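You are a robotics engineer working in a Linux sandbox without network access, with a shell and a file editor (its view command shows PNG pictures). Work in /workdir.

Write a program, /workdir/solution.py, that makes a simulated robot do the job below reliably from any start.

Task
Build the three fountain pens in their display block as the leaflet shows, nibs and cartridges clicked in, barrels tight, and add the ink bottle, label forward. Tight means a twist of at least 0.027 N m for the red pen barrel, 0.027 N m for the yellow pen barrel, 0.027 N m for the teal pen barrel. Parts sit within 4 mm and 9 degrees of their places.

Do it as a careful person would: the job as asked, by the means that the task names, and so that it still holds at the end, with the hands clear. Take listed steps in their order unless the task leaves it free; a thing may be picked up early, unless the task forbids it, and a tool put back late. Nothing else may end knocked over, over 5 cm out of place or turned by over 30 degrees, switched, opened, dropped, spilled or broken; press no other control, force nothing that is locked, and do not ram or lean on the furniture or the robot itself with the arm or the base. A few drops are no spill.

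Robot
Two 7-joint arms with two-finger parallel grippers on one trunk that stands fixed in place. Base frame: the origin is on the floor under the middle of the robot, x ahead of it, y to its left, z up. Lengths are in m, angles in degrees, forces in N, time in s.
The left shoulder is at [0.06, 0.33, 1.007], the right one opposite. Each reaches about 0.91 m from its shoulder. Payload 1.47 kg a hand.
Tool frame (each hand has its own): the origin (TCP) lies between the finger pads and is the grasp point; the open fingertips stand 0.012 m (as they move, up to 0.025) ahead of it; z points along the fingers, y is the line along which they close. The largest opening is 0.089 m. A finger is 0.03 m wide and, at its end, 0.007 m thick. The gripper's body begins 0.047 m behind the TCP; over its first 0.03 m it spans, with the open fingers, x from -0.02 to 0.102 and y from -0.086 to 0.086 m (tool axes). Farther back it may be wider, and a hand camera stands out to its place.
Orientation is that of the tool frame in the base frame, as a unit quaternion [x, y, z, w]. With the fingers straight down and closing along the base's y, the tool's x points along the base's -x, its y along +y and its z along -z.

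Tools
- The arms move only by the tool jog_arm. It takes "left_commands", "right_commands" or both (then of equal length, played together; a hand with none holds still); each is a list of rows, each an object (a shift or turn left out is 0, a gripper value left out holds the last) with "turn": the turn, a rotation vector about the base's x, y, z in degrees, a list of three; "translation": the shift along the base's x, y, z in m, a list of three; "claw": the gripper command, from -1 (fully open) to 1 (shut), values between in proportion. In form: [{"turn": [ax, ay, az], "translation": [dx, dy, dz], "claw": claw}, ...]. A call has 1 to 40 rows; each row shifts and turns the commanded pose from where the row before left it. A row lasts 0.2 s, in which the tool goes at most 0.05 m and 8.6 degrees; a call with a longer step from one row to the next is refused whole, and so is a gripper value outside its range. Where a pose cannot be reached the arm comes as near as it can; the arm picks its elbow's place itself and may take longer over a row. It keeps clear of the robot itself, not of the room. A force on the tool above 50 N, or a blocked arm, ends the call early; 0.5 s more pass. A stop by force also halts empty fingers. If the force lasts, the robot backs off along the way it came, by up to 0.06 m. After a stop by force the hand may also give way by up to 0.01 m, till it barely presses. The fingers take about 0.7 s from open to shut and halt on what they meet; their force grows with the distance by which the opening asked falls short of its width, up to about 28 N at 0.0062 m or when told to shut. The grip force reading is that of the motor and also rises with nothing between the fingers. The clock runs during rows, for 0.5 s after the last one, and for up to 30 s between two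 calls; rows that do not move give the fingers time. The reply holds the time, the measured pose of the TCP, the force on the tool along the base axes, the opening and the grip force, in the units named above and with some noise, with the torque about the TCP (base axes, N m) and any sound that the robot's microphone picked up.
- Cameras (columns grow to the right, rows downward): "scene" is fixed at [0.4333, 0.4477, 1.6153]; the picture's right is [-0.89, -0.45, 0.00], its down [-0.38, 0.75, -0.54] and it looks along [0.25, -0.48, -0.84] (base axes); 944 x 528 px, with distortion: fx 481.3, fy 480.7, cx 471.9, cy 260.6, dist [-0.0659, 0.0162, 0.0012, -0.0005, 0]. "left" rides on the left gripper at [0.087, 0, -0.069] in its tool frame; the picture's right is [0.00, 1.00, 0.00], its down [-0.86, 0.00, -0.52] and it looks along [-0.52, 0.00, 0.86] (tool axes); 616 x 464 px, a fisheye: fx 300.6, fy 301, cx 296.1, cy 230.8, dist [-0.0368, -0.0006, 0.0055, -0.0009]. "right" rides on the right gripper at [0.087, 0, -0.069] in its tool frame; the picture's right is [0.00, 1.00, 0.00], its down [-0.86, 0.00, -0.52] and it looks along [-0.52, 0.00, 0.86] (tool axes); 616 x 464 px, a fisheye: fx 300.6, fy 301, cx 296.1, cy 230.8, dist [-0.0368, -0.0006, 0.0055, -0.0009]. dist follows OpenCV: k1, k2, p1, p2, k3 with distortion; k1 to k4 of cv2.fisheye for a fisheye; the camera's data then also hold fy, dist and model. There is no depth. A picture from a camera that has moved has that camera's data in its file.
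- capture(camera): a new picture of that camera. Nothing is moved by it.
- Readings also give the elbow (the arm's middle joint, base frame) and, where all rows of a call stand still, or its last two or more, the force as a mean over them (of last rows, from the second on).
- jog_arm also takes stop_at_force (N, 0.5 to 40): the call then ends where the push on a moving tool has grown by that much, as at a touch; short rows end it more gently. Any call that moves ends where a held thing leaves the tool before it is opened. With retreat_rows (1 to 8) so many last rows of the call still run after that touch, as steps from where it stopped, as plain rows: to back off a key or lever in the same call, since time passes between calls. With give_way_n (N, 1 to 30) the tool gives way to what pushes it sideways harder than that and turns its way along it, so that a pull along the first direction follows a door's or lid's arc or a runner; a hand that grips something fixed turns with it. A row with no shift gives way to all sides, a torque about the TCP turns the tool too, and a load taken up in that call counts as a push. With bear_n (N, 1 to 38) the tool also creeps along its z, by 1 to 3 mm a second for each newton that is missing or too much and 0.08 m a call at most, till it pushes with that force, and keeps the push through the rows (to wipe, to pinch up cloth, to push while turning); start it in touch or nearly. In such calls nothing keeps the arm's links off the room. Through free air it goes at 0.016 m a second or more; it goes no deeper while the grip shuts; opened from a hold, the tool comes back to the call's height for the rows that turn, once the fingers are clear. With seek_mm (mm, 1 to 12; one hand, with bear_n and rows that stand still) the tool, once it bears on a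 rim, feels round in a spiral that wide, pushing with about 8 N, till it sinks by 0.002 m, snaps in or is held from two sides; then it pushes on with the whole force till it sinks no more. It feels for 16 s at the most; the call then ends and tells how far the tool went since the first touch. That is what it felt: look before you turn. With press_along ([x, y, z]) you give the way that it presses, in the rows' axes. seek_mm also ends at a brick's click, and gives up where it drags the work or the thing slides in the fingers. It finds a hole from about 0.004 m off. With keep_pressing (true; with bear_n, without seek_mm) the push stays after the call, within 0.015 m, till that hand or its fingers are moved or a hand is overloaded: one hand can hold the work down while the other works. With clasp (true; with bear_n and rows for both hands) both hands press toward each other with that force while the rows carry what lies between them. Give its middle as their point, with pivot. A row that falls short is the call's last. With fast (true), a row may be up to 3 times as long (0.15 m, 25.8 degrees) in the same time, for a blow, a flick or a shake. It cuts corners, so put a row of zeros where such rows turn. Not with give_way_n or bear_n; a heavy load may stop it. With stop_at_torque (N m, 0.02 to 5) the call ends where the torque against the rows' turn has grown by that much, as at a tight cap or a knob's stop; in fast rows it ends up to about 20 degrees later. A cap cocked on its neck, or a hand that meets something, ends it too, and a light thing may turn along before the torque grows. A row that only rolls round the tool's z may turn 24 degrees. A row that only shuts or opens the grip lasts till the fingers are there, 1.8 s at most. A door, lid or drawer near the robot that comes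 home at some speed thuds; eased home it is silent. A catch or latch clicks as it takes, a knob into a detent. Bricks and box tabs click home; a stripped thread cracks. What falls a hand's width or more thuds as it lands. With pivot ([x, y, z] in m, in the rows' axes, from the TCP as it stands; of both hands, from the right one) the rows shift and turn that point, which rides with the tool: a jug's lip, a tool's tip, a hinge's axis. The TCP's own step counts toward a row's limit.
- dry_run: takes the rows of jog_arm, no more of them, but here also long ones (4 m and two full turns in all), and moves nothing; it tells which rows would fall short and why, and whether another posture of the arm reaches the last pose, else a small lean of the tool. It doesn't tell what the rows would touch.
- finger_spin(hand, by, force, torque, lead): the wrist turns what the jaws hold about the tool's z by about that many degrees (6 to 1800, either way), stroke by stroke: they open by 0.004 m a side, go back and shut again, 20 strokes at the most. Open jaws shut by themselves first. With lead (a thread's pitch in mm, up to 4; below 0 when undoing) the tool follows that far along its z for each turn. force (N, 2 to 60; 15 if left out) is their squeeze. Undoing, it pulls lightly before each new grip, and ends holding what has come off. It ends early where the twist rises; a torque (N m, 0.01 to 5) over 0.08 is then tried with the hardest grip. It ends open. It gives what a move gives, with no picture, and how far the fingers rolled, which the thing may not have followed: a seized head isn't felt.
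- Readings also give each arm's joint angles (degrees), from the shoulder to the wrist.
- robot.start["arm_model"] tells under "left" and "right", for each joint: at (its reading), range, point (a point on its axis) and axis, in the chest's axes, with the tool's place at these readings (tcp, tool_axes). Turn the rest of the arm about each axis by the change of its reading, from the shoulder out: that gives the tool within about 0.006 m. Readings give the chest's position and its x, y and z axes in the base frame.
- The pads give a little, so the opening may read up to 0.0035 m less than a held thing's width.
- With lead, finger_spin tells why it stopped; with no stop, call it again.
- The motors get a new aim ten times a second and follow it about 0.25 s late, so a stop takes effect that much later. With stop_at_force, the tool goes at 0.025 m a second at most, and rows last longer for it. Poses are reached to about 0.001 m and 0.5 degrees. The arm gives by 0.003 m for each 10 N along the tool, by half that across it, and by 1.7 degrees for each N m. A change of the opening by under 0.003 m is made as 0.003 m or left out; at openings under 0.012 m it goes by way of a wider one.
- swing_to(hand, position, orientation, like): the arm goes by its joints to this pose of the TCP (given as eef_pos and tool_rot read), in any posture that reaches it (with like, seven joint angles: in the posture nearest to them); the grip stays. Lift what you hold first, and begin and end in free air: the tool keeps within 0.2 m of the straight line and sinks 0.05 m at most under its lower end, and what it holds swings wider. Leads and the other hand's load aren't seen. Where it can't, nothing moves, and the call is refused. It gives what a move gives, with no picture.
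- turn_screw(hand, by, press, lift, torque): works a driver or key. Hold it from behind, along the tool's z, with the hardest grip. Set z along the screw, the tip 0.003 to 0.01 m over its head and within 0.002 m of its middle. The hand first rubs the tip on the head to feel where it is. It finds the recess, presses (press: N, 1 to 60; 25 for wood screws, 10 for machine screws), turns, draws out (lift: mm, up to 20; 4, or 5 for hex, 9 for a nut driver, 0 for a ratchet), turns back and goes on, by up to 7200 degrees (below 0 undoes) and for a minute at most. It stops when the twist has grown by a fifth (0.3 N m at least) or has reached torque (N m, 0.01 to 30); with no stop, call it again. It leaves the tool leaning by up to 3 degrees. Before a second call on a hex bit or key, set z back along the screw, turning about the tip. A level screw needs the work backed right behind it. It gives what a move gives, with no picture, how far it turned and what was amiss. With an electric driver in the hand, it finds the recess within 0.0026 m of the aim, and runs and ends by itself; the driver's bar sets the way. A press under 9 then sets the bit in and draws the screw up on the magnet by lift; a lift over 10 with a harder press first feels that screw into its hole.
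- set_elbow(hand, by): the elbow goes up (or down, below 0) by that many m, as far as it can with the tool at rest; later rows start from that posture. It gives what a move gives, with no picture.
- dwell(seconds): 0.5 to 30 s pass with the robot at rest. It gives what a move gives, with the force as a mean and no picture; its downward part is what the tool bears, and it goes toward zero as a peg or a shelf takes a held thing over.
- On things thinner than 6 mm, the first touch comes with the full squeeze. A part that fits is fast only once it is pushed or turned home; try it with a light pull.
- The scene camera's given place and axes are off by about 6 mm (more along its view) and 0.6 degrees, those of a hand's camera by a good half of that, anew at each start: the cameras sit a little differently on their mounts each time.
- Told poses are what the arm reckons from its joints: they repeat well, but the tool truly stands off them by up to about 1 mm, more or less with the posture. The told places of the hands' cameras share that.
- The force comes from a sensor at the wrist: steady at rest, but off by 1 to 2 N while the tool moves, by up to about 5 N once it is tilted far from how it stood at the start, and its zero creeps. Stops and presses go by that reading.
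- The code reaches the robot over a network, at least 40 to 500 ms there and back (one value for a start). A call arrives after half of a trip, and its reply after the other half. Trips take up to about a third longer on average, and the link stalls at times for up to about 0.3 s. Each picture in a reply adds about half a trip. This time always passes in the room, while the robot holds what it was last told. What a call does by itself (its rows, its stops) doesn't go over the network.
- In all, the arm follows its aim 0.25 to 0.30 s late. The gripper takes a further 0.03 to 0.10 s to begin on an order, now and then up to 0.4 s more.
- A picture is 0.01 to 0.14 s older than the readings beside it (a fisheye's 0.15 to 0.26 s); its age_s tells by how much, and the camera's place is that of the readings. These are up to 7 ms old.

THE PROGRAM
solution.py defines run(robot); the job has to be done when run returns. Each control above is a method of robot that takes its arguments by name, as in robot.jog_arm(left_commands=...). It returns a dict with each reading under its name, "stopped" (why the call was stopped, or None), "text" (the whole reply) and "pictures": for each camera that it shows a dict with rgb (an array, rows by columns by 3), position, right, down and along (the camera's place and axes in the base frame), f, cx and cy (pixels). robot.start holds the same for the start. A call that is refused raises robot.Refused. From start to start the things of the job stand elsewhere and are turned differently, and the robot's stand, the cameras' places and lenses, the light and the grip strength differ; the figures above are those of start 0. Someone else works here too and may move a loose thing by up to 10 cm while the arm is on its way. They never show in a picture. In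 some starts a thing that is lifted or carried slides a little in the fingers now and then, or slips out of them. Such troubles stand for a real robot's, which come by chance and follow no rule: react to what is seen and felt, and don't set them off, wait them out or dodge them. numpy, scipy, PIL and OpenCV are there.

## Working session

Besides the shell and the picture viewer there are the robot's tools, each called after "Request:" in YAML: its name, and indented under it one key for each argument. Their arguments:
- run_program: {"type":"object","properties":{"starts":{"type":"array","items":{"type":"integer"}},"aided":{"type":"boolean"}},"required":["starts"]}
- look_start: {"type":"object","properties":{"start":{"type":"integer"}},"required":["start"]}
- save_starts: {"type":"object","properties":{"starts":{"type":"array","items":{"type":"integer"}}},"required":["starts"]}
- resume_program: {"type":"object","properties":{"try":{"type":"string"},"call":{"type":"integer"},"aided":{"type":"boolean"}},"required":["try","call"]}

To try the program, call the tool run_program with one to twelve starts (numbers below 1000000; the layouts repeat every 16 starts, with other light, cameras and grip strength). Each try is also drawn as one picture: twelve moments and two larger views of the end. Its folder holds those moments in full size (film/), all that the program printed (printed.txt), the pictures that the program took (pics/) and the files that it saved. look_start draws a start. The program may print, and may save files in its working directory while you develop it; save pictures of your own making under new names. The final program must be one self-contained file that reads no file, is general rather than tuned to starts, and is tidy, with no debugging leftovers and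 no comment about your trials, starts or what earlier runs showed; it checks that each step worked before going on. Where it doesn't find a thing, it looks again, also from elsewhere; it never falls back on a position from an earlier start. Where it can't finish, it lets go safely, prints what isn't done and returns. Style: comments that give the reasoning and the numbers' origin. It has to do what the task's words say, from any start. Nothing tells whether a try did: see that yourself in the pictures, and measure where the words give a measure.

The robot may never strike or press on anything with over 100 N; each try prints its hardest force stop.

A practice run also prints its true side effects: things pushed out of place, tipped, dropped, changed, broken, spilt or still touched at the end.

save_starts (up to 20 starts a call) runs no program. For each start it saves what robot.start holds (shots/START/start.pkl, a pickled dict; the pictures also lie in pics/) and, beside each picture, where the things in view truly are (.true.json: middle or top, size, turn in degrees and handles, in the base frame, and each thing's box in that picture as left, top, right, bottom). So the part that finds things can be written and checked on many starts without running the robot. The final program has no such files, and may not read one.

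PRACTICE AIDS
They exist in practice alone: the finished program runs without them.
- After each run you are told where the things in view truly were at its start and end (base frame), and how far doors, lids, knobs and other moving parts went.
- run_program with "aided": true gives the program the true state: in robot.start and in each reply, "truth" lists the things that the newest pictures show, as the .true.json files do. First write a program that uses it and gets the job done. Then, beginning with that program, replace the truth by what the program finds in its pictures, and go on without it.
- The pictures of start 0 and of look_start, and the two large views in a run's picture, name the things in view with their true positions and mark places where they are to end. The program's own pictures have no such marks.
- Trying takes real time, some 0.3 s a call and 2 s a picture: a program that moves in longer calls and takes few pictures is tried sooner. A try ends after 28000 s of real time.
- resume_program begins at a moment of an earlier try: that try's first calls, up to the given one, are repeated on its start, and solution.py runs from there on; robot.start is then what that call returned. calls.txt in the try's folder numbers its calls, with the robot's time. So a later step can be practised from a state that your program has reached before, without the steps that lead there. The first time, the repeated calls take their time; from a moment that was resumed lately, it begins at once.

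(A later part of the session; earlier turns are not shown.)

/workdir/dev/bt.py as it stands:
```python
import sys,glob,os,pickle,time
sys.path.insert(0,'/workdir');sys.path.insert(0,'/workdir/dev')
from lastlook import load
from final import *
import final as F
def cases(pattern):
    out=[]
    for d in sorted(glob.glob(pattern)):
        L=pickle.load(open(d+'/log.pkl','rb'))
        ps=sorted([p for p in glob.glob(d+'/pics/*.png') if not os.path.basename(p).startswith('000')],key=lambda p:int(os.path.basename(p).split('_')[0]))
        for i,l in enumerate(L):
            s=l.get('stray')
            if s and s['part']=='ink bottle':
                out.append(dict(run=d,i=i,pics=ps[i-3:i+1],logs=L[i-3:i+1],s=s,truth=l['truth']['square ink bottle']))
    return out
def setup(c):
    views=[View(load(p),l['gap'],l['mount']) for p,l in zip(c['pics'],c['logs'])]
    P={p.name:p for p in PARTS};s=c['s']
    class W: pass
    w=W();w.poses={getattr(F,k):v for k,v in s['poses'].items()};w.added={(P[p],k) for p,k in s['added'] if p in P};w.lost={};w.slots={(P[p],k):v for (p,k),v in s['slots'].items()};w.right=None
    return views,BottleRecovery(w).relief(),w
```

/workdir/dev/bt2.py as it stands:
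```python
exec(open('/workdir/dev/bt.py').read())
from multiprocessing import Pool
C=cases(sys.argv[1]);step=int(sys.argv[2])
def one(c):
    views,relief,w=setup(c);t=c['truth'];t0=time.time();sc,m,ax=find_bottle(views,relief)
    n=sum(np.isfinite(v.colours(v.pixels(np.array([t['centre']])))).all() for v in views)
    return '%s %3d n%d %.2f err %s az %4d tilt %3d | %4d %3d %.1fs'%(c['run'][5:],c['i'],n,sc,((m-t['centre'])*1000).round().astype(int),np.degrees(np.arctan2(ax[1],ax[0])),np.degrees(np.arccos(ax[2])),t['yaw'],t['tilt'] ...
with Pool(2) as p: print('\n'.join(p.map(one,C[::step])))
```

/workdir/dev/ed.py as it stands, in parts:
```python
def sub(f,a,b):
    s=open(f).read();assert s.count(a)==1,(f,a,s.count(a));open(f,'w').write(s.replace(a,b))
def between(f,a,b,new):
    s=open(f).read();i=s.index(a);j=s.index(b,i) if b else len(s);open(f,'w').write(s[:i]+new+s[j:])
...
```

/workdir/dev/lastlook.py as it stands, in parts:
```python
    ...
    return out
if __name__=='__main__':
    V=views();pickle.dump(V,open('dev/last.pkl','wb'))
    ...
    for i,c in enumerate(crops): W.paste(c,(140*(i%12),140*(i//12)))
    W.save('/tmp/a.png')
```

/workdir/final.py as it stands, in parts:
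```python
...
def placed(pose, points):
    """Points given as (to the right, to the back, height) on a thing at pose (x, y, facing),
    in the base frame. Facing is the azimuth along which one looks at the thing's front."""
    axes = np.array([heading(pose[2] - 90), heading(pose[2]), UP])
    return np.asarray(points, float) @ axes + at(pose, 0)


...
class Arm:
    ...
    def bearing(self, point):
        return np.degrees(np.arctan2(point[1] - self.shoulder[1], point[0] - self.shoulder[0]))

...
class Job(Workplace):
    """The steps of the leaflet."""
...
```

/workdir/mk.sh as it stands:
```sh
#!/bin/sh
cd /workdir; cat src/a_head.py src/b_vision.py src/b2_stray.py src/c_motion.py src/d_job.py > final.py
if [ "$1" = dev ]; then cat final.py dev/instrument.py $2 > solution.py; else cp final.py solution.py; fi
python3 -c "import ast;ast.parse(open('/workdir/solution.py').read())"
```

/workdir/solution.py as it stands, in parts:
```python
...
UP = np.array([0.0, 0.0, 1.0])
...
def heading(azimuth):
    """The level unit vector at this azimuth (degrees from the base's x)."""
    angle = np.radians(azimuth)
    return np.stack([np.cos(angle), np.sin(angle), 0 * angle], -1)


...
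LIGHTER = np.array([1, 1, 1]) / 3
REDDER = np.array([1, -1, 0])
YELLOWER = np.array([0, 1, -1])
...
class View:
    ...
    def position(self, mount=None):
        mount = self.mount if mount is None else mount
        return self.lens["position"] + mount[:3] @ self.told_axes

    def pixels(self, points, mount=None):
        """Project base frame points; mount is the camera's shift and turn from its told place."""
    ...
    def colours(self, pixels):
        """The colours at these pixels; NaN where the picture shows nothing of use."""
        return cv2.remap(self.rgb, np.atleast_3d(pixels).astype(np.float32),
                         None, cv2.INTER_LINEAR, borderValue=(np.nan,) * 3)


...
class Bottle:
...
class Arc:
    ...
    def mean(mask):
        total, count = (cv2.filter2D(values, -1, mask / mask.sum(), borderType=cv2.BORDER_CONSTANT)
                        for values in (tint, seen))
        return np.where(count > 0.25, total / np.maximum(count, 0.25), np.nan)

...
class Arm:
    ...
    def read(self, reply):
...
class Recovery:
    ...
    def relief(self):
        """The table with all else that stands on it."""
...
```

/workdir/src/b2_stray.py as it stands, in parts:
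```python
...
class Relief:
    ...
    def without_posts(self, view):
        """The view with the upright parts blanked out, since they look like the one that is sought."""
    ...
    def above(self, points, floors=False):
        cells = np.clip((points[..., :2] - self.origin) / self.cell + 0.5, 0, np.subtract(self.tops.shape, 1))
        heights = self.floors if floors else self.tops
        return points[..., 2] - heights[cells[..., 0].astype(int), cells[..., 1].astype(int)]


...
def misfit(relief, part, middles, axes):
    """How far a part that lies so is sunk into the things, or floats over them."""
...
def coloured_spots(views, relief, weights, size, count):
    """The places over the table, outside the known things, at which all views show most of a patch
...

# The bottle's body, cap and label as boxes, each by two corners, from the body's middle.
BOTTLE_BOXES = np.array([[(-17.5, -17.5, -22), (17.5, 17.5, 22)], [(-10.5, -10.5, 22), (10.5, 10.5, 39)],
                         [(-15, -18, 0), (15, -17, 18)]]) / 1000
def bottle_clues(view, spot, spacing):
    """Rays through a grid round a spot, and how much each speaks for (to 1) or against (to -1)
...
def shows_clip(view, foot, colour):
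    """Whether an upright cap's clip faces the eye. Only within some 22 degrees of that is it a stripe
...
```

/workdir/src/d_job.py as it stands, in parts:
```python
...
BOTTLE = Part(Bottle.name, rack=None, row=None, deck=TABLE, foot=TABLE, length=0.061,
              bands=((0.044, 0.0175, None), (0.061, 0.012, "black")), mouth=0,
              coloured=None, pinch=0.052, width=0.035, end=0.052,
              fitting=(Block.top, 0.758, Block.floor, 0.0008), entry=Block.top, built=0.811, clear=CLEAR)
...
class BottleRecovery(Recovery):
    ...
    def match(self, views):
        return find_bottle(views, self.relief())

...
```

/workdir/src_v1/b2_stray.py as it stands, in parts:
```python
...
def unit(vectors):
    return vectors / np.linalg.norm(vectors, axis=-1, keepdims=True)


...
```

```bash
cd /workdir && cat > dev/e3.py <<'E'
exec(open('dev/ed.py').read())
B2='/workdir/src/b2_stray.py'
between(B2,'def bottle_clues(','def shows_clip(','''def bottle_clues(view):
    """The view with, for colours, how much each pixel speaks for (1) or against (-1) those boxes.
    Against the table, glass and cap are 0.4 to 1 bluer, and darker; the label is 0.3 to 0.7 lighter."""
    view, paints = copy(view), np.log(view.rgb) - np.nanmedian(np.log(view.rgb), (0, 1))
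    blue, light = paints @ (-YELLOWER - REDDER), paints @ LIGHTER
    view.rgb = np.clip(np.dstack([blue - 0.3 * light] * 2 + [blue + light]) / 0.25 - 1, -1, 1)
    return view


def bottle_likeness(views, relief, middles, turns):
    """For rows of poses close together, the sum of the clues that a bottle which lies so would cover.
    It covers about 0.0022 square metres, so that is about 1 at best."""
    spot, turns, score, cell = middles.mean(0), turns.as_matrix(), 0, 0.004
    grid = np.mgrid[-0.05:0.05:cell, -0.05:0.05:cell].reshape(2, -1).T
    for view in views:
        eye = view.position()
        across = unit(np.cross(spot - eye, heading(90)))
        points = spot + grid[np.hypot(*grid.T) < 0.05] @ [across, unit(np.cross(spot - eye, across))]
        rays, clues = unit(points - eye), np.nan_to_num(view.colours(view.pixels(points[None]))[0])
        sides = (BOTTLE_BOXES[:, :, None, None] - (eye - middles)[:, None] @ turns) / (rays @ turns)
        enters, leaves = sides.min(1).max(-1), sides.max(1).min(-1)
        depths = np.where(enters < leaves, enters, 9)  # 9 m on, a ray is under the table
        shows = relief.above(eye + depths.min(0)[..., None] * rays) > 0
        score += (shows * clues[np.arange(len(rays)), depths.argmin(0)]).sum(1)
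    return score / len(views) * cell ** 2 / 0.0022


def find_bottle(views, relief, draws=200):
    """As find_stray, but for the bottle. Its body is nearly a cube, so it is also tried on other sides."""
    random, results = np.random.default_rng(0), []
    views = [relief.without_posts(view) for view in views]
    clues, flips = [bottle_clues(view) for view in views], Rotation.create_group("O")
    for spot in coloured_spots(views, relief, Bottle.tint, size=75, count=3):
        middles, turns = spot[None], Rotation.random(draws, random)
        for spread in 0.008 * 0.87 ** np.arange(18):
            middles = random.normal(np.resize(middles, (draws, 3)), spread)
            nudges = Rotation.from_rotvec(random.normal(0, spread / 0.025, (draws, 3)))
            flipped = flips[random.integers(len(flips), size=draws)] ** 1
            turns = turns[np.arange(draws) % len(turns)] * nudges * Rotation.from_rotvec(flipped.as_rotvec() * (random.random((draws, 1)) < 0.4))
            scores = bottle_likeness(clues, relief, middles, turns)
            order = scores.argsort()[::-1][:12]
            middles, turns = middles[order], turns[order]
        axis = turns[0].apply(UP)
        results.append((scores.max(), middles[0] + 0.0085 * axis, axis))
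    return max(results, key=lambda result: result[0])


''')
E
python3 dev/e3.py && ./mk.sh && cp final_v10.py solution.py && OMP_NUM_THREADS=1 python3 dev/bt2.py 'runs/075_start*' 3
```

```text
multiprocessing.pool.RemoteTraceback: 
"""
Traceback (most recent call last):
  File "/workdir/dev/bt2.py", line 6, in one
    n=sum(np.isfinite(v.colours(v.pixels(np.array([t['centre']])))).all() for v in views)
  File "/workdir/dev/bt2.py", line 6, in <genexpr>
    n=sum(np.isfinite(v.colours(v.pixels(np.array([t['centre']])))).all() for v in views)
                      ~~~~~~~~~^^^^^^^^^^^^^^^^^^^^^^^^^^^^^^^^^^^
  File "/workdir/final.py", line 93, in colours
    return cv2.remap(self.rgb, np.atleast_3d(pixels).astype(np.float32),
           ~~~~~~~~~^^^^^^^^^^^^^^^^^^^^^^^^^^^^^^^^^^^^^^^^^^^^^^^^^^^^
cv2.error: OpenCV(4.12.0) /io/opencv/modules/imgproc/src/imgwarp.cpp:1821: error: (-215:Assertion failed) ((map1.type() == CV_32FC2 || map1.type() == CV_16SC2) && map2.empty()) || (map1.type() == CV_32FC1 && map2.type() == CV_32FC1) in function 'remap'

"""

The above exception was the direct cause of the following exception:

Traceback (most recent call last):
  File "/workdir/dev/bt2.py", line 8, in <module>
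    with Pool(2) as p: print('\n'.join(p.map(one,C[::step])))
                                       ~~~~~^^^^^^^^^^^^^^^
cv2.error: OpenCV(4.12.0) /io/opencv/modules/imgproc/src/imgwarp.cpp:1821: error: (-215:Assertion failed) ((map1.type() == CV_32FC2 || map1.type() == CV_16SC2) && map2.empty()) || (map1.type() == CV_32FC1 && map2.type() == CV_32FC1) in function 'remap'
```

```bash
cd /workdir && sed -i "s/np.array(\[t\['centre'\]\])/np.array([[t['centre']]])/" dev/bt2.py && OMP_NUM_THREADS=1 python3 dev/bt2.py 'runs/075_start*' 3 2>&1 | tail -36
```

```text
075_start1  22 n4 0.65 err [-2 -2  0] az   38 tilt   1 |  -88   0 7.7s
075_start1  34 n4 0.68 err [ 3 10 -9] az  136 tilt 168 |  -88   0 7.9s
075_start1  46 n4 0.66 err [-2 -2  2] az  115 tilt   3 |  -88   0 7.9s
075_start1  63 n4 0.94 err [-1  1 -4] az -145 tilt  55 |  -74  58 7.9s
075_start1  75 n4 0.96 err [-1  0 -4] az -144 tilt  56 |  -74  58 8.1s
075_start1  87 n3 0.62 err [1 7 0] az -153 tilt  41 |  -74  58 7.8s
075_start1  99 n4 0.93 err [-1  1 -5] az -141 tilt  56 |  -74  58 7.9s
075_start1 111 n1 0.47 err [219 189 -14] az  122 tilt 177 |   13  90 7.8s
075_start1 123 n1 0.46 err [220 191 -13] az   76 tilt 175 |   13  90 7.6s
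075_start1 135 n2 0.22 err [216 197  -4] az  105 tilt 109 |   13  90 8.1s
075_start1 147 n3 0.34 err [228 106 -27] az -170 tilt 170 |  104   0 8.1s
075_start1 159 n3 0.59 err [-1  1 -5] az   57 tilt   1 |  104   0 7.9s
075_start2  23 n4 0.98 err [0 1 1] az  148 tilt  87 | -162  90 8.1s
075_start2  35 n4 0.99 err [ 0  1 -1] az  151 tilt  85 | -162  90 8.0s
075_start2  47 n4 1.03 err [0 1 0] az  149 tilt  92 | -162  90 8.0s
075_start2  59 n3 0.58 err [299 489 105] az  -90 tilt  89 | -162  90 8.2s
075_start2  71 n4 0.98 err [0 1 1] az  153 tilt  87 | -162  90 8.0s
075_start2  83 n1 0.49 err [132 120 -28] az  -29 tilt 177 | -165   0 8.1s
075_start2  95 n4 0.67 err [ 1  1 -3] az  -88 tilt   2 | -165   0 8.0s
075_start2 107 n1 0.60 err [ 216 -359  105] az  -89 tilt  10 | -165   0 8.0s
075_start2 119 n3 0.50 err [128 252 -27] az  -96 tilt 176 |   94   0 7.8s
075_start2 131 n1 0.39 err [336  46  75] az  -16 tilt  53 |   94   0 7.7s
075_start3  22 n4 0.64 err [-1  1  1] az  -80 tilt   4 |  -69   0 7.8s
075_start3  34 n3 0.65 err [ 1 -7 -5] az  -69 tilt  13 |  -69   0 7.5s
075_start3  46 n4 0.64 err [ 0  2 -1] az -137 tilt   3 |  -69   0 7.7s
075_start3  58 n3 0.53 err [317 497  93] az  -93 tilt  81 |  -69   0 7.9s
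075_start3  70 n4 0.67 err [2 1 2] az  -59 tilt   3 | -176   0 7.9s
075_start3  82 n1 0.27 err [249 751 103] az  -66 tilt 102 | -176   0 7.8s
075_start3  94 n1 0.48 err [183 260 -27] az -166 tilt 175 | -176   0 7.6s
075_start3 106 n1 0.48 err [182 262 -26] az  162 tilt 174 | -176   0 8.0s
075_start4  31 n3 0.42 err [102 221 -27] az  163 tilt 179 |  -62   0 8.3s
075_start4  43 n3 0.43 err [ 98 222 -25] az  172 tilt 170 |  -62   0 7.6s
075_start4  55 n0 0.39 err [350 677  96] az -101 tilt  67 |  -62   0 7.0s
```

```bash
cd /workdir && cat > /tmp/t.py <<'E'
exec(open('/workdir/dev/bt.py').read())
np.set_printoptions(precision=2,suppress=True,linewidth=170)
C=cases('runs/075_start*');seen=set();R={}
for c in C:
    t=c['truth'];key=(c['run'],tuple(t['centre']))
    if key in seen or t['tilt']: continue
    seen.add(key);views,relief,w=setup(c)
    for v in views:
        med=np.nanmedian(np.log(v.rgb),(0,1))
        def add(n,pts):
            p=np.log(v.colours(v.pixels(np.array(pts)[None])))[0]-med
            R.setdefault(n,[]).extend(np.c_[p@(-YELLOWER-REDDER),p@LIGHTER])
        for k in range(4):
            pose=(*t['centre'][:2],t['yaw']+90+90*k);e=unit(v.position()-t['centre'])
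            if -e@heading(pose[2])>0.25:
                add('lower side',placed(pose,[(x,-0.0175,0.74+z) for x in (-.01,0,.01) for z in (.006,.014)]))
                add('label' if k==0 else 'upper side',placed(pose,[(x,-0.0175,0.74+z) for x in (-.01,0,.01) for z in (.027,.035)]))
                add('table near',placed(pose,[(x,-0.0175-d,0.74) for x in (-.01,0,.01) for d in (.004,.008)]))
        add('cap',[(t['centre'][0]+a,t['centre'][1]+b,0.801) for a in (-.005,.005) for b in (-.005,.005)])
        add('pocket',placed(w.poses[Block],[(0.085+a,b,0.772) for a in (-.01,0,.01) for b in (-.01,0,.01)]))
        add('block',placed(w.poses[Block],[(a,b,0.772) for a in (-.06,0,.055) for b in (-.03,.03)]))
        add('block front',placed(w.poses[Block],[(a,-0.04,0.756) for a in (-.11,.11,.1)]))
for n,x in R.items(): x=np.array(x);print(n,len(x),'blue',np.nanpercentile(x[:,0],[5,25,50,75,95]),'light',np.nanpercentile(x[:,1],[5,25,50,75,95]))
E
python3 /tmp/t.py
```

```text
lower side 186 blue [0.12 0.18 0.24 0.3  0.42] light [-0.67 -0.55 -0.44 -0.35 -0.29]
label 54 blue [0.17 0.19 0.21 0.22 0.32] light [-0.21 -0.01  0.13  0.18  0.25]
table near 186 blue [-0.    0.03  0.05  0.08  0.12] light [-0.44 -0.31 -0.24 -0.2  -0.12]
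cap 112 blue [0.52 0.55 0.57 0.6  0.63] light [-0.78 -0.75 -0.71 -0.69 -0.65]
pocket 252 blue [-0.03  0.15  0.26  0.39  0.51] light [-1.07 -0.99 -0.9  -0.82 -0.6 ]
block 168 blue [-0.39 -0.36 -0.34 -0.32 -0.29] light [-0.29 -0.23 -0.19 -0.16 -0.12]
block front 84 blue [-0.25 -0.22 -0.2  -0.16 -0.13] light [-0.63 -0.57 -0.52 -0.47 -0.34]
upper side 132 blue [0.16 0.23 0.31 0.4  0.55] light [-0.63 -0.52 -0.39 -0.32 -0.26]
```

```bash
cd /workdir && cat > dev/e4.py <<'E'
exec(open('dev/ed.py').read())
B2='/workdir/src/b2_stray.py'
between(B2,"# The bottle's body, cap and label",'def shows_clip(','''# The bottle's body, its cap and a margin round both as boxes, each by two corners, from the body's middle.
BOTTLE_BOXES = np.array([[(-17.5, -17.5, -22), (17.5, 17.5, 22)], [(-10.5, -10.5, 22), (10.5, 10.5, 39)],
                         [(-25, -25, -30), (25, 25, 45)]]) / 1000


def blueness(view):
    """The view with, for its colours, 1 where it may show the bottle and -1 where not. Shadows are up
    to 0.12 bluer than the table; glass and label are 0.15 to 0.9 bluer."""
    view, blue = copy(view), np.log(view.rgb) @ (-YELLOWER - REDDER)
    view.rgb = np.nan_to_num(np.clip((blue - np.nanmedian(blue) - 0.13) / 0.08, -1, 1))
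    return view


def bottle_likeness(views, relief, middles, turns, cell=0.004):
    """For rows of poses close together, how much blue a bottle that lies so would cover, less the blue
    in its margin; 1 for the 0.0022 square metres that it covers on average."""
    spot, turns, score = middles.mean(0), turns.as_matrix(), 0
    grid = np.mgrid[-0.05:0.05:cell, -0.05:0.05:cell].reshape(2, -1).T
    for view in views:
        eye = view.position()
        across = unit(np.cross(spot - eye, heading(90)))
        points = spot + grid[np.hypot(*grid.T) < 0.05] @ [across, unit(np.cross(spot - eye, across))]
        rays, blue = unit(points - eye), np.nan_to_num(view.colours(view.pixels(points[None]))[0])
        # A ray meets a box if it is between each pair of its opposite sides at once.
        sides = (BOTTLE_BOXES[:, :, None, None] - (eye - middles)[:, None] @ turns) / (rays @ turns)
        enters = sides.min(1).max(-1)
        meets = enters < sides.max(1).min(-1)
        depth = np.where(meets, enters, 9)[:2].min(0)  # 9 m on, a ray is under the table
        covers = relief.above(eye + depth[..., None] * rays) > 0
        score += covers @ blue - (meets[2] & ~covers) @ np.maximum(blue, 0)
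    return score / len(views) * cell ** 2 / 0.0022


def find_bottle(views, relief, part, draws=200):
    """As find_stray, but for the bottle. Its body is nearly a cube, so it is also tried on other sides."""
    random, results = np.random.default_rng(0), []
    views = [relief.without_posts(view) for view in views]
    blue = [blueness(view) for view in views]
    flips = Rotation.concatenate([Rotation.create_group("O"), Rotation.identity(36)])
    for spot in coloured_spots(views, relief, Bottle.tint, size=75, count=3):
        bodies, turns = spot[None], Rotation.random(draws, random)
        for spread in 0.008 * 0.87 ** np.arange(18):
            bodies = random.normal(np.resize(bodies, (draws, 3)), spread)
            turns = (turns[np.arange(draws) % len(turns)] * flips[random.integers(len(flips), size=draws)]
                     * Rotation.from_rotvec(random.normal(0, spread / 0.025, (draws, 3))))
            axes = turns.apply(UP)
            middles = bodies + 0.0085 * axes
            scores = (bottle_likeness(blue, relief, bodies, turns)
                      - 30 * np.maximum(misfit(relief, part, middles, axes) - 0.002 - spread, 0))
            order = scores.argsort()[::-1][:12]
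            bodies, turns = bodies[order], turns[order]
        results.append((scores.max(), middles[order[0]], axes[order[0]]))
    return max(results, key=lambda result: result[0])


''')
sub(D,"find_bottle(views, self.relief())","find_bottle(views, self.relief(), BOTTLE)")
E
python3 dev/e4.py && ./mk.sh && cp final_v10.py solution.py && sed -i 's/find_bottle(views,relief)/find_bottle(views,relief,BOTTLE)/' dev/bt2.py && OMP_NUM_THREADS=1 python3 dev/bt2.py 'runs/075_start*' 3 2>&1 | tail -36 | cut -c10-
```

```text
1  22 n4 0.75 err [-2 -1  2] az   13 tilt   0 |  -88   0 7.7s
1  34 n4 0.83 err [3 6 2] az  -75 tilt  57 |  -88   0 7.6s
1  46 n4 0.76 err [-2 -1  2] az  135 tilt   3 |  -88   0 7.5s
1  63 n4 0.94 err [-2  0 -3] az -144 tilt  56 |  -74  58 7.6s
1  75 n4 0.95 err [-2  0 -1] az -146 tilt  55 |  -74  58 7.8s
1  87 n3 0.73 err [1 9 1] az -161 tilt  42 |  -74  58 7.4s
1  99 n4 0.93 err [-1  1 -2] az -146 tilt  55 |  -74  58 7.2s
1 111 n1 0.47 err [329 333   2] az  -85 tilt 100 |   13  90 7.2s
1 123 n1 0.17 err [218 190  25] az  149 tilt  15 |   13  90 7.3s
1 135 n2 -0.22 err [217 187  25] az -110 tilt  33 |   13  90 7.6s
1 147 n3 0.01 err [224 106  11] az  178 tilt  37 |  104   0 7.7s
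1 159 n3 0.65 err [-1  0 -1] az  135 tilt   1 |  104   0 7.6s
2  23 n4 1.01 err [0 0 0] az  151 tilt  88 | -162  90 7.2s
2  35 n4 1.00 err [0 0 1] az  150 tilt  88 | -162  90 7.1s
2  47 n4 1.05 err [0 0 1] az  153 tilt  86 | -162  90 7.3s
2  59 n3 -0.10 err [234 690  18] az  152 tilt 145 | -162  90 7.8s
2  71 n4 0.98 err [-2  1  4] az  151 tilt  80 | -162  90 7.8s
2  83 n1 0.22 err [130 120   8] az -149 tilt   6 | -165   0 7.5s
2  95 n4 0.72 err [ 1 -1 -1] az    2 tilt   0 | -165   0 7.2s
2 107 n1 0.01 err [ 197 -393    2] az -168 tilt 135 | -165   0 7.3s
2 119 n3 0.23 err [128 253   8] az  107 tilt   1 |   94   0 7.4s
2 131 n1 0.02 err [330 410   5] az   56 tilt 154 |   94   0 7.4s
3  22 n4 0.74 err [-1  1  3] az  -61 tilt   3 |  -69   0 7.3s
3  34 n3 0.79 err [ 1 -2  0] az  -89 tilt   9 |  -69   0 7.4s
3  46 n4 0.72 err [0 0 2] az -179 tilt   1 |  -69   0 6.9s
3  58 n3 -0.02 err [273 695   5] az  163 tilt 152 |  -69   0 7.3s
3  70 n4 0.72 err [1 0 2] az  -30 tilt   7 | -176   0 7.1s
3  82 n1 -0.12 err [165 281  30] az  -49 tilt 123 | -176   0 7.1s
3  94 n1 0.19 err [183 261  11] az -165 tilt  12 | -176   0 7.2s
3 106 n1 0.20 err [184 260   9] az  172 tilt   5 | -176   0 6.9s
4  31 n3 0.11 err [ 98 223  12] az  169 tilt  16 |  -62   0 6.8s
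4  43 n3 0.12 err [101 221  11] az -136 tilt  10 |  -62   0 6.7s
4  55 n0 -0.29 err [345 197   4] az  -87 tilt 138 |  -62   0 6.8s
```

```bash
cd /workdir && cat > dev/e5.py <<'E'
exec(open('dev/ed.py').read())
B2='/workdir/src/b2_stray.py'
sub(B2,'''            scores = (bottle_likeness(blue, relief, bodies, turns)
''','''            slant = abs(axes[:, 2]) * np.hypot(*axes.T[:2])  # it mostly comes to rest level or upright
            scores = (bottle_likeness(blue, relief, bodies, turns) - 0.2 * slant
''')
E
python3 dev/e5.py && ./mk.sh && cp final_v10.py solution.py && sed -i 's/C\[::step\]/C[int(sys.argv[3])::step]/' dev/bt2.py && OMP_NUM_THREADS=1 python3 dev/bt2.py 'runs/075_start*' 1 0 2>&1 | cut -c10- > /tmp/o.txt; awk '$4>0.3' /tmp/o.txt | sed 's/ [0-9.]*s$//' | tr -s ' '
```

```text
1 22 n4 0.74 err [-1 0 0] az -118 tilt 0 | -88 0
1 26 n3 0.57 err [-2 -2 1] az -119 tilt 4 | -88 0
1 30 n4 0.75 err [-2 -1 2] az -128 tilt 0 | -88 0
1 34 n4 0.83 err [1 6 2] az 83 tilt 1 | -88 0
1 38 n4 0.75 err [-2 -1 1] az 106 tilt 1 | -88 0
1 42 n4 0.90 err [-1 -1 2] az 45 tilt 0 | -88 0
1 46 n4 0.75 err [-2 -1 1] az 161 tilt 2 | -88 0
1 55 n4 0.87 err [-1 1 -4] az -146 tilt 56 | -74 58
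1 59 n4 0.79 err [ 4 -3 -4] az -85 tilt 91 | -74 58
1 63 n4 0.85 err [-1 1 -3] az -145 tilt 55 | -74 58
1 71 n4 0.51 err [ 0 3 -8] az -158 tilt 67 | -74 58
1 75 n4 0.86 err [-2 0 -2] az -144 tilt 57 | -74 58
1 79 n3 0.80 err [-1 0 -3] az -140 tilt 52 | -74 58
1 83 n4 0.85 err [-1 0 -3] az -144 tilt 56 | -74 58
1 87 n3 0.66 err [ 0 1 -3] az -107 tilt 87 | -74 58
1 91 n4 0.85 err [-1 0 -4] az -143 tilt 56 | -74 58
1 95 n4 0.68 err [ 0 -1 0] az -151 tilt 53 | -74 58
1 99 n4 0.85 err [-1 0 -3] az -143 tilt 57 | -74 58
1 103 n4 1.00 err [-1 0 1] az -77 tilt 91 | 13 90
1 111 n1 0.32 err [331 319 -2] az -89 tilt 91 | 13 90
1 119 n4 0.98 err [-1 0 1] az -77 tilt 90 | 13 90
1 139 n1 0.44 err [330 342 2] az -87 tilt 102 | 13 90
1 143 n4 0.73 err [-1 0 0] az -159 tilt 0 | 104 0
1 151 n1 0.34 err [342 250 -12] az -92 tilt 91 | 104 0
1 159 n3 0.64 err [-1 1 -2] az 131 tilt 1 | 104 0
1 163 n4 0.72 err [-2 0 1] az -101 tilt 1 | 104 0
2 23 n4 1.01 err [0 0 1] az 150 tilt 91 | -162 90
2 27 n4 0.99 err [1 0 0] az 149 tilt 90 | -162 90
2 31 n3 0.81 err [1 2 1] az 151 tilt 90 | -162 90
2 35 n4 1.00 err [ 0 -1 1] az 150 tilt 89 | -162 90
2 39 n3 0.95 err [2 7 3] az 156 tilt 90 | -162 90
2 43 n4 0.98 err [0 0 1] az 149 tilt 88 | -162 90
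2 47 n4 1.05 err [ 0 -1 1] az 154 tilt 90 | -162 90
2 51 n4 0.98 err [1 0 1] az 150 tilt 89 | -162 90
2 63 n4 0.97 err [0 1 1] az 149 tilt 86 | -162 90
2 71 n4 0.97 err [0 0 0] az 149 tilt 90 | -162 90
2 75 n4 0.70 err [1 0 0] az -87 tilt 1 | -165 0
2 91 n3 0.71 err [ 2 -1 -1] az 134 tilt 0 | -165 0
2 95 n4 0.72 err [ 1 0 -1] az 166 tilt 2 | -165 0
2 111 n4 0.72 err [1 0 1] az -160 tilt 0 | 94 0
2 127 n4 0.68 err [1 0 2] az -62 tilt 0 | 94 0
3 22 n4 0.74 err [0 1 1] az -44 tilt 0 | -69 0
3 26 n3 0.57 err [ 0 1 -1] az 17 tilt 0 | -69 0
3 30 n4 0.71 err [-1 1 2] az 139 tilt 0 | -69 0
3 34 n3 0.78 err [0 1 3] az -178 tilt 2 | -69 0
3 38 n4 0.71 err [0 0 1] az -131 tilt 1 | -69 0
3 42 n4 0.89 err [-1 0 1] az 174 tilt 2 | -69 0
3 46 n4 0.72 err [0 0 1] az 146 tilt 0 | -69 0
3 70 n4 0.71 err [1 1 3] az 148 tilt 0 | -176 0
3 86 n4 0.65 err [1 1 2] az -46 tilt 1 | -176 0
4 23 n4 0.73 err [ 0 -1 3] az -153 tilt 0 | -62 0
4 27 n4 0.72 err [ 1 -1 2] az 154 tilt 1 | -62 0
4 47 n4 0.70 err [ 1 -2 3] az 58 tilt 0 | -62 0
```

```bash
cd /workdir && cat >> dev/x21.py <<'E'
SHOW=34
_note=note
def note(*a):
    s=' '.join(map(str,a)).replace(' ink bottle add_bottle','').replace('b ink bottle ','').replace('UNFINISHED','!!').replace('blue ink bottle ','')
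    if s.startswith('  saw') and float(s.split()[1])<0.4 or 'slipped' in s: print('NOTE',s)
    else: _note(s)
_fl=Job.face_label
def _face(s,arm):
    n=len(LOG);_fl(s,arm);note('  label after',len(LOG)-n,'looks, aside',round(s.poses[Bottle][2]-arm.bearing(s.poses[Bottle])))
Job.face_label=_face
E
./mk.sh dev dev/x21.py; awk 'length>110' final.py
```

```text
(no output)
```

Request:
run_program:
  starts: [1,2,5,6]
  aided: true

```text
start 1: the program ran to its end; ended at 686 s after 383 calls; force stops 0; side effects: none; picture: runs/076_start1/film.png
truly, at the start (base frame, m): pen display block middle [0.791, -0.009, 0.756], turned -78.0 degrees; red pen cap middle [0.643, 0.234, 0.775], turned -103.0 degrees; yellow pen cap middle [0.63, 0.176, 0.775], turned -103.0 degrees; teal pen cap middle [0.657, 0.292, 0.775], turned -103.0 degrees; square ink bottle middle [0.607, -0.105, 0.77], turned -72.0 degrees; red nib unit middle [0.57, 0.19, 0.785], turned -103.0 degrees; red ink cartridge middle [0.671, -0.316, 0.769], turned -85.0 degrees; red pen barrel middle [0.725, -0.251, 0.785], turned -85.0 degrees; yellow nib unit middle [0.597, 0.306, 0.785], turned -103.0 degrees; yellow ink cartridge middle [0.666, -0.256, 0.769], turned -85.0 degrees; yellow pen barrel middle [0.731, -0.311, 0.785], turned -85.0 degrees; teal nib unit middle [0.583, 0.248, 0.785], turned -103.0 degrees; teal ink cartridge middle [0.661, -0.196, 0.769], turned -85.0 degrees; teal pen barrel middle [0.72, -0.191, 0.785], turned -85.0 degrees; pen parts rack middle [0.696, -0.254, 0.75], turned -85.0 degrees
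truly, at the end (base frame, m): pen display block middle [0.791, -0.009, 0.756], turned -78.0 degrees; red pen cap middle [0.643, 0.234, 0.775], turned -103.0 degrees; yellow pen cap middle [0.63, 0.176, 0.775], turned -103.0 degrees; teal pen cap middle [0.657, 0.292, 0.775], turned -103.0 degrees; square ink bottle middle [0.809, -0.092, 0.78], turned -79.0 degrees; red nib unit middle [0.57, 0.19, 0.785], turned -103.0 degrees; red ink cartridge middle [0.673, -0.312, 0.769], turned -88.0 degrees; red pen barrel middle [0.731, -0.25, 0.785], turned -88.0 degrees; yellow nib unit middle [0.597, 0.306, 0.785], turned -103.0 degrees; yellow ink cartridge middle [0.671, -0.252, 0.769], turned -88.0 degrees; yellow pen barrel middle [0.733, -0.31, 0.785], turned -88.0 degrees; teal nib unit middle [0.583, 0.248, 0.785], turned -103.0 degrees; teal ink cartridge middle [0.668, -0.192, 0.769], turned -88.0 degrees; teal pen barrel middle [0.728, -0.19, 0.785], turned -88.0 degrees; pen parts rack middle [0.615, 0.241, 0.765], turned -103.0 degrees; pen parts rack middle [0.701, -0.251, 0.75], turned -88.0 degrees
  label after 1 looks, aside -5
DROP 0.97 [ 0.808 -0.099  0.856]
!! the right hand fell short
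  saw 0.66 [ 0.808 -0.101  0.798] az -72 tilt 16 err [-1.  2. -4.] T -63.0 0
  Grip r aside -35 lean 35 skew 0.23 up 44
  saw 0.71 [ 0.57  -0.2    0.771] az -92 tilt 0 err [-1. -0.  0.] T -31.0 0
RECOVERED in slot
  label after 1 looks, aside 44
!! it was not between the fingers
  saw 0.70 [ 0.624 -0.134  0.774] az -54 tilt 1 err [-2. -3.  3.] T -32.0 0
  saw 0.80 [ 0.635 -0.14   0.758] az -40 tilt 88 err [  9.  -9. -13.] T -32.0 0
  Grip r aside -65 lean 60 skew 0.06 lev 58
  saw 0.73 [ 0.587 -0.263  0.77 ] az -164 tilt 0 err [-0.  1. -1.] T -83.0 0
RECOVERED in slot
  label after 1 looks, aside -1
DROP 0.54 [ 0.71  -0.165  0.884]
  saw 0.92 [ 0.694 -0.102  0.758] az 91 tilt 91 err [-3. -3.  1.] T 72.0 90
  saw 0.96 [ 0.693 -0.101  0.76 ] az 90 tilt 90 err [-4. -2.  3.] T 72.0 90
  Grip r aside 70 lean 35 skew 0.05 lev 35
  saw 1.01 [ 0.589 -0.279  0.757] az -85 tilt 88 err [-1.  0. -0.] T -84.0 90
  Grip r aside -95 lean -20 skew 0.01 up 68
  saw 0.70 [ 0.569 -0.2    0.771] az -122 tilt 2 err [-1.  0.  0.] T -165.0 0
RECOVERED in slot
  label after 4 looks, aside 1
END True [0.809, -0.092, 0.78] -1 0 Done.

start 2: the program ran to its end; ended at 609 s after 338 calls; force stops 0; side effects: none; picture: runs/076_start2/film.png
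truly, at the start (base frame, m): pen display block middle [0.689, -0.001, 0.756], turned -69.0 degrees; red pen cap middle [0.737, 0.28, 0.775], turned -98.0 degrees; yellow pen cap middle [0.729, 0.22, 0.775], turned -98.0 degrees; teal pen cap middle [0.745, 0.339, 0.775], turned -98.0 degrees; square ink bottle middle [0.581, -0.23, 0.77], turned -47.0 degrees; red nib unit middle [0.668, 0.229, 0.785], turned -98.0 degrees; red ink cartridge middle [0.704, -0.331, 0.769], turned -114.0 degrees; red pen barrel middle [0.784, -0.301, 0.785], turned -114.0 degrees; yellow nib unit middle [0.684, 0.348, 0.785], turned -98.0 degrees; yellow ink cartridge middle [0.729, -0.276, 0.769], turned -114.0 degrees; yellow pen barrel middle [0.759, -0.356, 0.785], turned -114.0 degrees; teal nib unit middle [0.676, 0.288, 0.785], turned -98.0 degrees; teal ink cartridge middle [0.753, -0.222, 0.769], turned -114.0 degrees; teal pen barrel middle [0.808, -0.246, 0.785], turned -114.0 degrees
truly, at the end (base frame, m): pen display block middle [0.689, -0.001, 0.756], turned -69.0 degrees; red pen cap middle [0.737, 0.28, 0.775], turned -98.0 degrees; yellow pen cap middle [0.729, 0.22, 0.775], turned -98.0 degrees; teal pen cap middle [0.745, 0.339, 0.775], turned -98.0 degrees; square ink bottle middle [0.721, -0.08, 0.78], turned -69.0 degrees; red nib unit middle [0.668, 0.229, 0.785], turned -98.0 degrees; red ink cartridge middle [0.704, -0.331, 0.769], turned -114.0 degrees; red pen barrel middle [0.784, -0.301, 0.785], turned -114.0 degrees; yellow nib unit middle [0.684, 0.348, 0.785], turned -98.0 degrees; yellow ink cartridge middle [0.729, -0.276, 0.769], turned -114.0 degrees; yellow pen barrel middle [0.759, -0.356, 0.785], turned -114.0 degrees; teal nib unit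 middle [0.676, 0.288, 0.785], turned -98.0 degrees; teal ink cartridge middle [0.753, -0.222, 0.769], turned -114.0 degrees; teal pen barrel middle [0.808, -0.246, 0.785], turned -114.0 degrees; pen parts rack middle [0.709, 0.284, 0.765], turned -98.0 degrees; pen parts rack middle [0.756, -0.289, 0.75], turned -114.0 degrees
  label after 1 looks, aside 32
DROP 0.64 [ 0.671 -0.133  0.878]
  saw 0.84 [ 0.602 -0.145  0.757] az -165 tilt 89 err [-0. -0. -0.] T -73.0 90
  saw 1.00 [ 0.602 -0.145  0.758] az -162 tilt 89 err [ 0. -0.  1.] T -73.0 90
  Grip r aside 0 lean 35 skew 0.02 lev 35
  saw 0.98 [ 0.594 -0.333  0.756] az -83 tilt 88 err [ 1. -1. -1.] T 6.0 90
  Grip r aside -85 lean -20 skew 0.02 up 68
  saw 0.72 [ 0.591 -0.2    0.771] az -133 tilt 0 err [ 1.  0. -0.] T 103.0 0
RECOVERED in slot
  label after 3 looks, aside -1
DROP 0.27 [ 0.623 -0.157  0.88 ]
  saw 1.02 [ 0.608 -0.174  0.756] az -129 tilt 89 err [-0.  1. -1.] T -42.0 90
  Grip r aside 35 lean 35 skew 0.03 lev 35
  saw 1.03 [ 0.589 -0.279  0.757] az -90 tilt 89 err [-1. -1.  0.] T -1.0 90
  Grip r aside -100 lean -20 skew 0.01 up 69
  saw 0.72 [ 0.592 -0.2    0.771] az 152 tilt 1 err [ 1. -0. -0.] T 104.0 0
RECOVERED in slot
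  label after 3 looks, aside 0
END True [0.721, -0.08, 0.78] 0 0 Done.

start 5: the program ran to its end; ended at 547 s after 313 calls; force stops 0; side effects: none; picture: runs/076_start5/film.png
truly, at the start (base frame, m): pen display block middle [0.792, 0.004, 0.756], turned -102.0 degrees; red pen cap middle [0.634, 0.202, 0.775], turned -71.0 degrees; yellow pen cap middle [0.653, 0.145, 0.775], turned -71.0 degrees; teal pen cap middle [0.615, 0.259, 0.775], turned -71.0 degrees; square ink bottle middle [0.575, -0.245, 0.77], turned -49.0 degrees; red nib unit middle [0.595, 0.125, 0.785], turned -71.0 degrees; red ink cartridge middle [0.682, -0.353, 0.769], turned -107.0 degrees; red pen barrel middle [0.756, -0.312, 0.785], turned -107.0 degrees; yellow nib unit middle [0.556, 0.239, 0.785], turned -71.0 degrees; yellow ink cartridge middle [0.699, -0.295, 0.769], turned -107.0 degrees; yellow pen barrel middle [0.739, -0.37, 0.785], turned -107.0 degrees; teal nib unit middle [0.576, 0.182, 0.785], turned -71.0 degrees; teal ink cartridge middle [0.716, -0.238, 0.769], turned -107.0 degrees; teal pen barrel middle [0.773, -0.255, 0.785], turned -107.0 degrees; pen parts rack middle [0.607, 0.193, 0.765], turned -71.0 degrees
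truly, at the end (base frame, m): pen display block middle [0.792, 0.004, 0.756], turned -102.0 degrees; red pen cap middle [0.634, 0.202, 0.775], turned -71.0 degrees; yellow pen cap middle [0.653, 0.145, 0.775], turned -71.0 degrees; teal pen cap middle [0.615, 0.259, 0.775], turned -71.0 degrees; square ink bottle middle [0.774, -0.079, 0.78], turned -103.0 degrees; red nib unit middle [0.595, 0.125, 0.785], turned -71.0 degrees; red ink cartridge middle [0.682, -0.353, 0.769], turned -107.0 degrees; red pen barrel middle [0.756, -0.313, 0.785], turned -107.0 degrees; yellow nib unit middle [0.556, 0.239, 0.785], turned -71.0 degrees; yellow ink cartridge middle [0.699, -0.295, 0.769], turned -107.0 degrees; yellow pen barrel middle [0.739, -0.37, 0.785], turned -107.0 degrees; teal nib unit middle [0.576, 0.182, 0.785], turned -71.0 degrees; teal ink cartridge middle [0.716, -0.238, 0.769], turned -107.0 degrees; teal pen barrel middle [0.773, -0.255, 0.785], turned -107.0 degrees; pen parts rack middle [0.607, 0.193, 0.765], turned -71.0 degrees; pen parts rack middle [0.727, -0.304, 0.75], turned -107.0 degrees
  label after 1 looks, aside 30
DROP 0.79 [ 0.728 -0.118  0.881]
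  saw 0.73 [ 0.74  -0.185  0.768] az 82 tilt 103 err [1. 5. 3.] T 153.0 72
  saw 0.78 [ 0.739 -0.189  0.766] az -113 tilt 77 err [0. 1. 1.] T 153.0 72
  Grip r aside 45 lean 5 skew 0.13 lev 17
  saw 0.85 [ 0.592 -0.283  0.755] az -88 tilt 90 err [ 2. -2. -2.] T -177.0 90
  Grip r aside -95 lean -25 skew 0.02 up 65
  saw 0.71 [ 0.591 -0.2    0.773] az 79 tilt 0 err [0. 1. 2.] T -76.0 0
RECOVERED in slot
  label after 1 looks, aside -1
DROP 0.24 [ 0.632 -0.165  0.888]
  saw 1.03 [ 0.618 -0.215  0.759] az -90 tilt 91 err [ 2. -0.  2.] T 91.0 90
  saw 1.04 [ 0.618 -0.215  0.758] az -89 tilt 90 err [ 2. -0.  1.] T 91.0 90
  Grip r aside -105 lean -25 skew 0.02 up 65
  saw 0.73 [ 0.592 -0.2    0.772] az 177 tilt 0 err [1. 0. 1.] T 14.0 0
RECOVERED in slot
  label after 3 looks, aside 0
END True [0.774, -0.079, 0.78] -1 0 Done.

start 6: the program ran to its end; ended at 826 s after 474 calls; force stops 0; side effects: none; picture: runs/076_start6/film.png
truly, at the start (base frame, m): pen display block middle [0.767, -0.022, 0.756], turned -113.0 degrees; red pen cap middle [0.685, 0.245, 0.775], turned -91.0 degrees; yellow pen cap middle [0.684, 0.185, 0.775], turned -91.0 degrees; teal pen cap middle [0.686, 0.305, 0.775], turned -91.0 degrees; square ink bottle middle [0.57, -0.24, 0.77], turned -80.0 degrees; red nib unit middle [0.622, 0.186, 0.785], turned -91.0 degrees; red ink cartridge middle [0.735, -0.347, 0.769], turned -68.0 degrees; red pen barrel middle [0.768, -0.268, 0.785], turned -68.0 degrees; yellow nib unit middle [0.624, 0.306, 0.785], turned -91.0 degrees; yellow ink cartridge middle [0.712, -0.291, 0.769], turned -68.0 degrees; yellow pen barrel middle [0.79, -0.324, 0.785], turned -68.0 degrees; teal nib unit middle [0.623, 0.246, 0.785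], turned -91.0 degrees; teal ink cartridge middle [0.69, -0.235, 0.769], turned -68.0 degrees; teal pen barrel middle [0.745, -0.213, 0.785], turned -68.0 degrees; pen parts rack middle [0.74, -0.28, 0.75], turned -68.0 degrees
truly, at the end (base frame, m): pen display block middle [0.767, -0.022, 0.756], turned -113.0 degrees; red pen cap middle [0.685, 0.245, 0.775], turned -91.0 degrees; yellow pen cap middle [0.684, 0.185, 0.775], turned -91.0 degrees; teal pen cap middle [0.686, 0.305, 0.775], turned -91.0 degrees; square ink bottle middle [0.734, -0.101, 0.78], turned -113.0 degrees; red nib unit middle [0.622, 0.186, 0.785], turned -91.0 degrees; red ink cartridge middle [0.735, -0.347, 0.769], turned -68.0 degrees; red pen barrel middle [0.768, -0.268, 0.785], turned -68.0 degrees; yellow nib unit middle [0.624, 0.306, 0.785], turned -91.0 degrees; yellow ink cartridge middle [0.712, -0.291, 0.769], turned -68.0 degrees; yellow pen barrel middle [0.79, -0.324, 0.785], turned -68.0 degrees; teal nib unit middle [0.623, 0.246, 0.785], turned -91.0 degrees; teal ink cartridge middle [0.69, -0.235, 0.769], turned -68.0 degrees; teal pen barrel middle [0.745, -0.213, 0.785], turned -68.0 degrees; pen parts rack middle [0.656, 0.246, 0.765], turned -91.0 degrees; pen parts rack middle [0.74, -0.28, 0.75], turned -68.0 degrees
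  label after 1 looks, aside 0
DROP 0.67 [ 0.682 -0.132  0.849]
!! the right hand fell short
  saw 0.89 [ 0.638 -0.2    0.759] az -148 tilt 91 err [ 4. -2.  2.] T 29.0 90
  saw 1.03 [ 0.636 -0.201  0.76 ] az -148 tilt 89 err [ 2. -3.  3.] T 29.0 90
  Grip r aside 20 lean 35 skew 0.03 lev 35
  saw 0.98 [ 0.59  -0.281  0.757] az -84 tilt 87 err [ 1. -2.  0.] T 97.0 90
  Grip r aside -90 lean -20 skew 0.05 up 67
!! it was not between the fingers
  saw 0.94 [ 0.545 -0.214  0.758] az -82 tilt 88 err [ 1. -2.  1.] T 96.0 90
  saw 0.95 [ 0.545 -0.214  0.758] az -84 tilt 89 err [ 1. -2.  1.] T 96.0 90
  Grip r aside -100 lean -20 skew 0.03 up 69
  saw 0.72 [ 0.592 -0.201  0.771] az 152 tilt 2 err [ 1. -1. -0.] T 14.0 0
RECOVERED in slot
  label after 2 looks, aside 0
DROP 0.31 [ 0.628 -0.175  0.883]
  saw 0.99 [ 0.63  -0.232  0.757] az 118 tilt 88 err [4. 4. 0.] T 102.0 90
  saw 0.98 [ 0.631 -0.238  0.76 ] az -84 tilt 90 err [ 5. -2.  3.] T 102.0 90
  Grip r aside 110 lean -25 skew 0.03 up 63
!! the fingers met something on the way down
  saw 0.98 [ 0.63  -0.233  0.759] az 112 tilt 89 err [4. 3. 2.] T 102.0 90
  Grip r aside 110 lean -20 skew 0.07 up 69
!! the fingers met something on the way down
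  saw 0.98 [ 0.63  -0.234  0.76 ] az 112 tilt 90 err [4. 2. 3.] T 102.0 90
  Grip r aside 105 lean -25 skew 0.01 up 65
!! the fingers met something on the way down
  saw 0.96 [ 0.63  -0.234  0.76 ] az 115 tilt 89 err [4. 2. 3.] T 102.0 90
  Grip r aside -70 lean 35 skew 0.02 lev 35
  saw 1.00 [ 0.589 -0.279  0.76 ] az 90 tilt 93 err [ 1. -2.  3.] T -87.0 90
  Grip r aside 90 lean -25 skew 0.02 up 68
  saw 0.73 [ 0.595 -0.2    0.77 ] az -32 tilt 0 err [ 1. -1. -1.] T 13.0 0
RECOVERED in slot
  label after 2 looks, aside -1
END True [0.734, -0.101, 0.78] 0 0 Done.
```

```bash
cd /workdir && cat > dev/bt3.py <<'E'
exec(open('/workdir/dev/bt.py').read())
from PIL import Image
def show(C):
    rows=[]
    for c in C:
        t=c['truth'];views,relief,w=setup(c);ims=[];sc,m,ax=c['s']['result'][2],c['s']['result'][0],c['s']['result'][1]
        for v in views:
            q=np.clip(v.pixels(np.array(t['centre'])).astype(int),0,[615,463])
            cr=lambda a:np.pad(a,((45,45),(45,45),(0,0)))[q[1]:q[1]+90,q[0]:q[0]+90]
            b=blueness(relief.without_posts(v)).rgb
            ims+=[cr(v.lens['rgb']),cr(np.repeat((b*127+128).astype(np.uint8)[...,None],3,2))]
        rows.append(np.hstack(ims))
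    M=np.vstack(rows);Image.fromarray(M).resize((M.shape[1]*2,M.shape[0]*2)).save('/tmp/a.png')
if __name__=='__main__':
    C=cases('runs/076_start*')
    sel=[c for c in C if (c['run'].endswith('1') and abs(c['truth']['centre'][0]-0.626)<0.003) or (c['run'].endswith('6') and abs(c['truth']['centre'][1]+0.236)<0.002)][:4]
    print([(c['run'],c['i']) for c in sel]);show(sel)
E
python3 dev/bt3.py
```

```text
[('runs/076_start1', 35), ('runs/076_start1', 39), ('runs/076_start6', 55), ('runs/076_start6', 59)]
```

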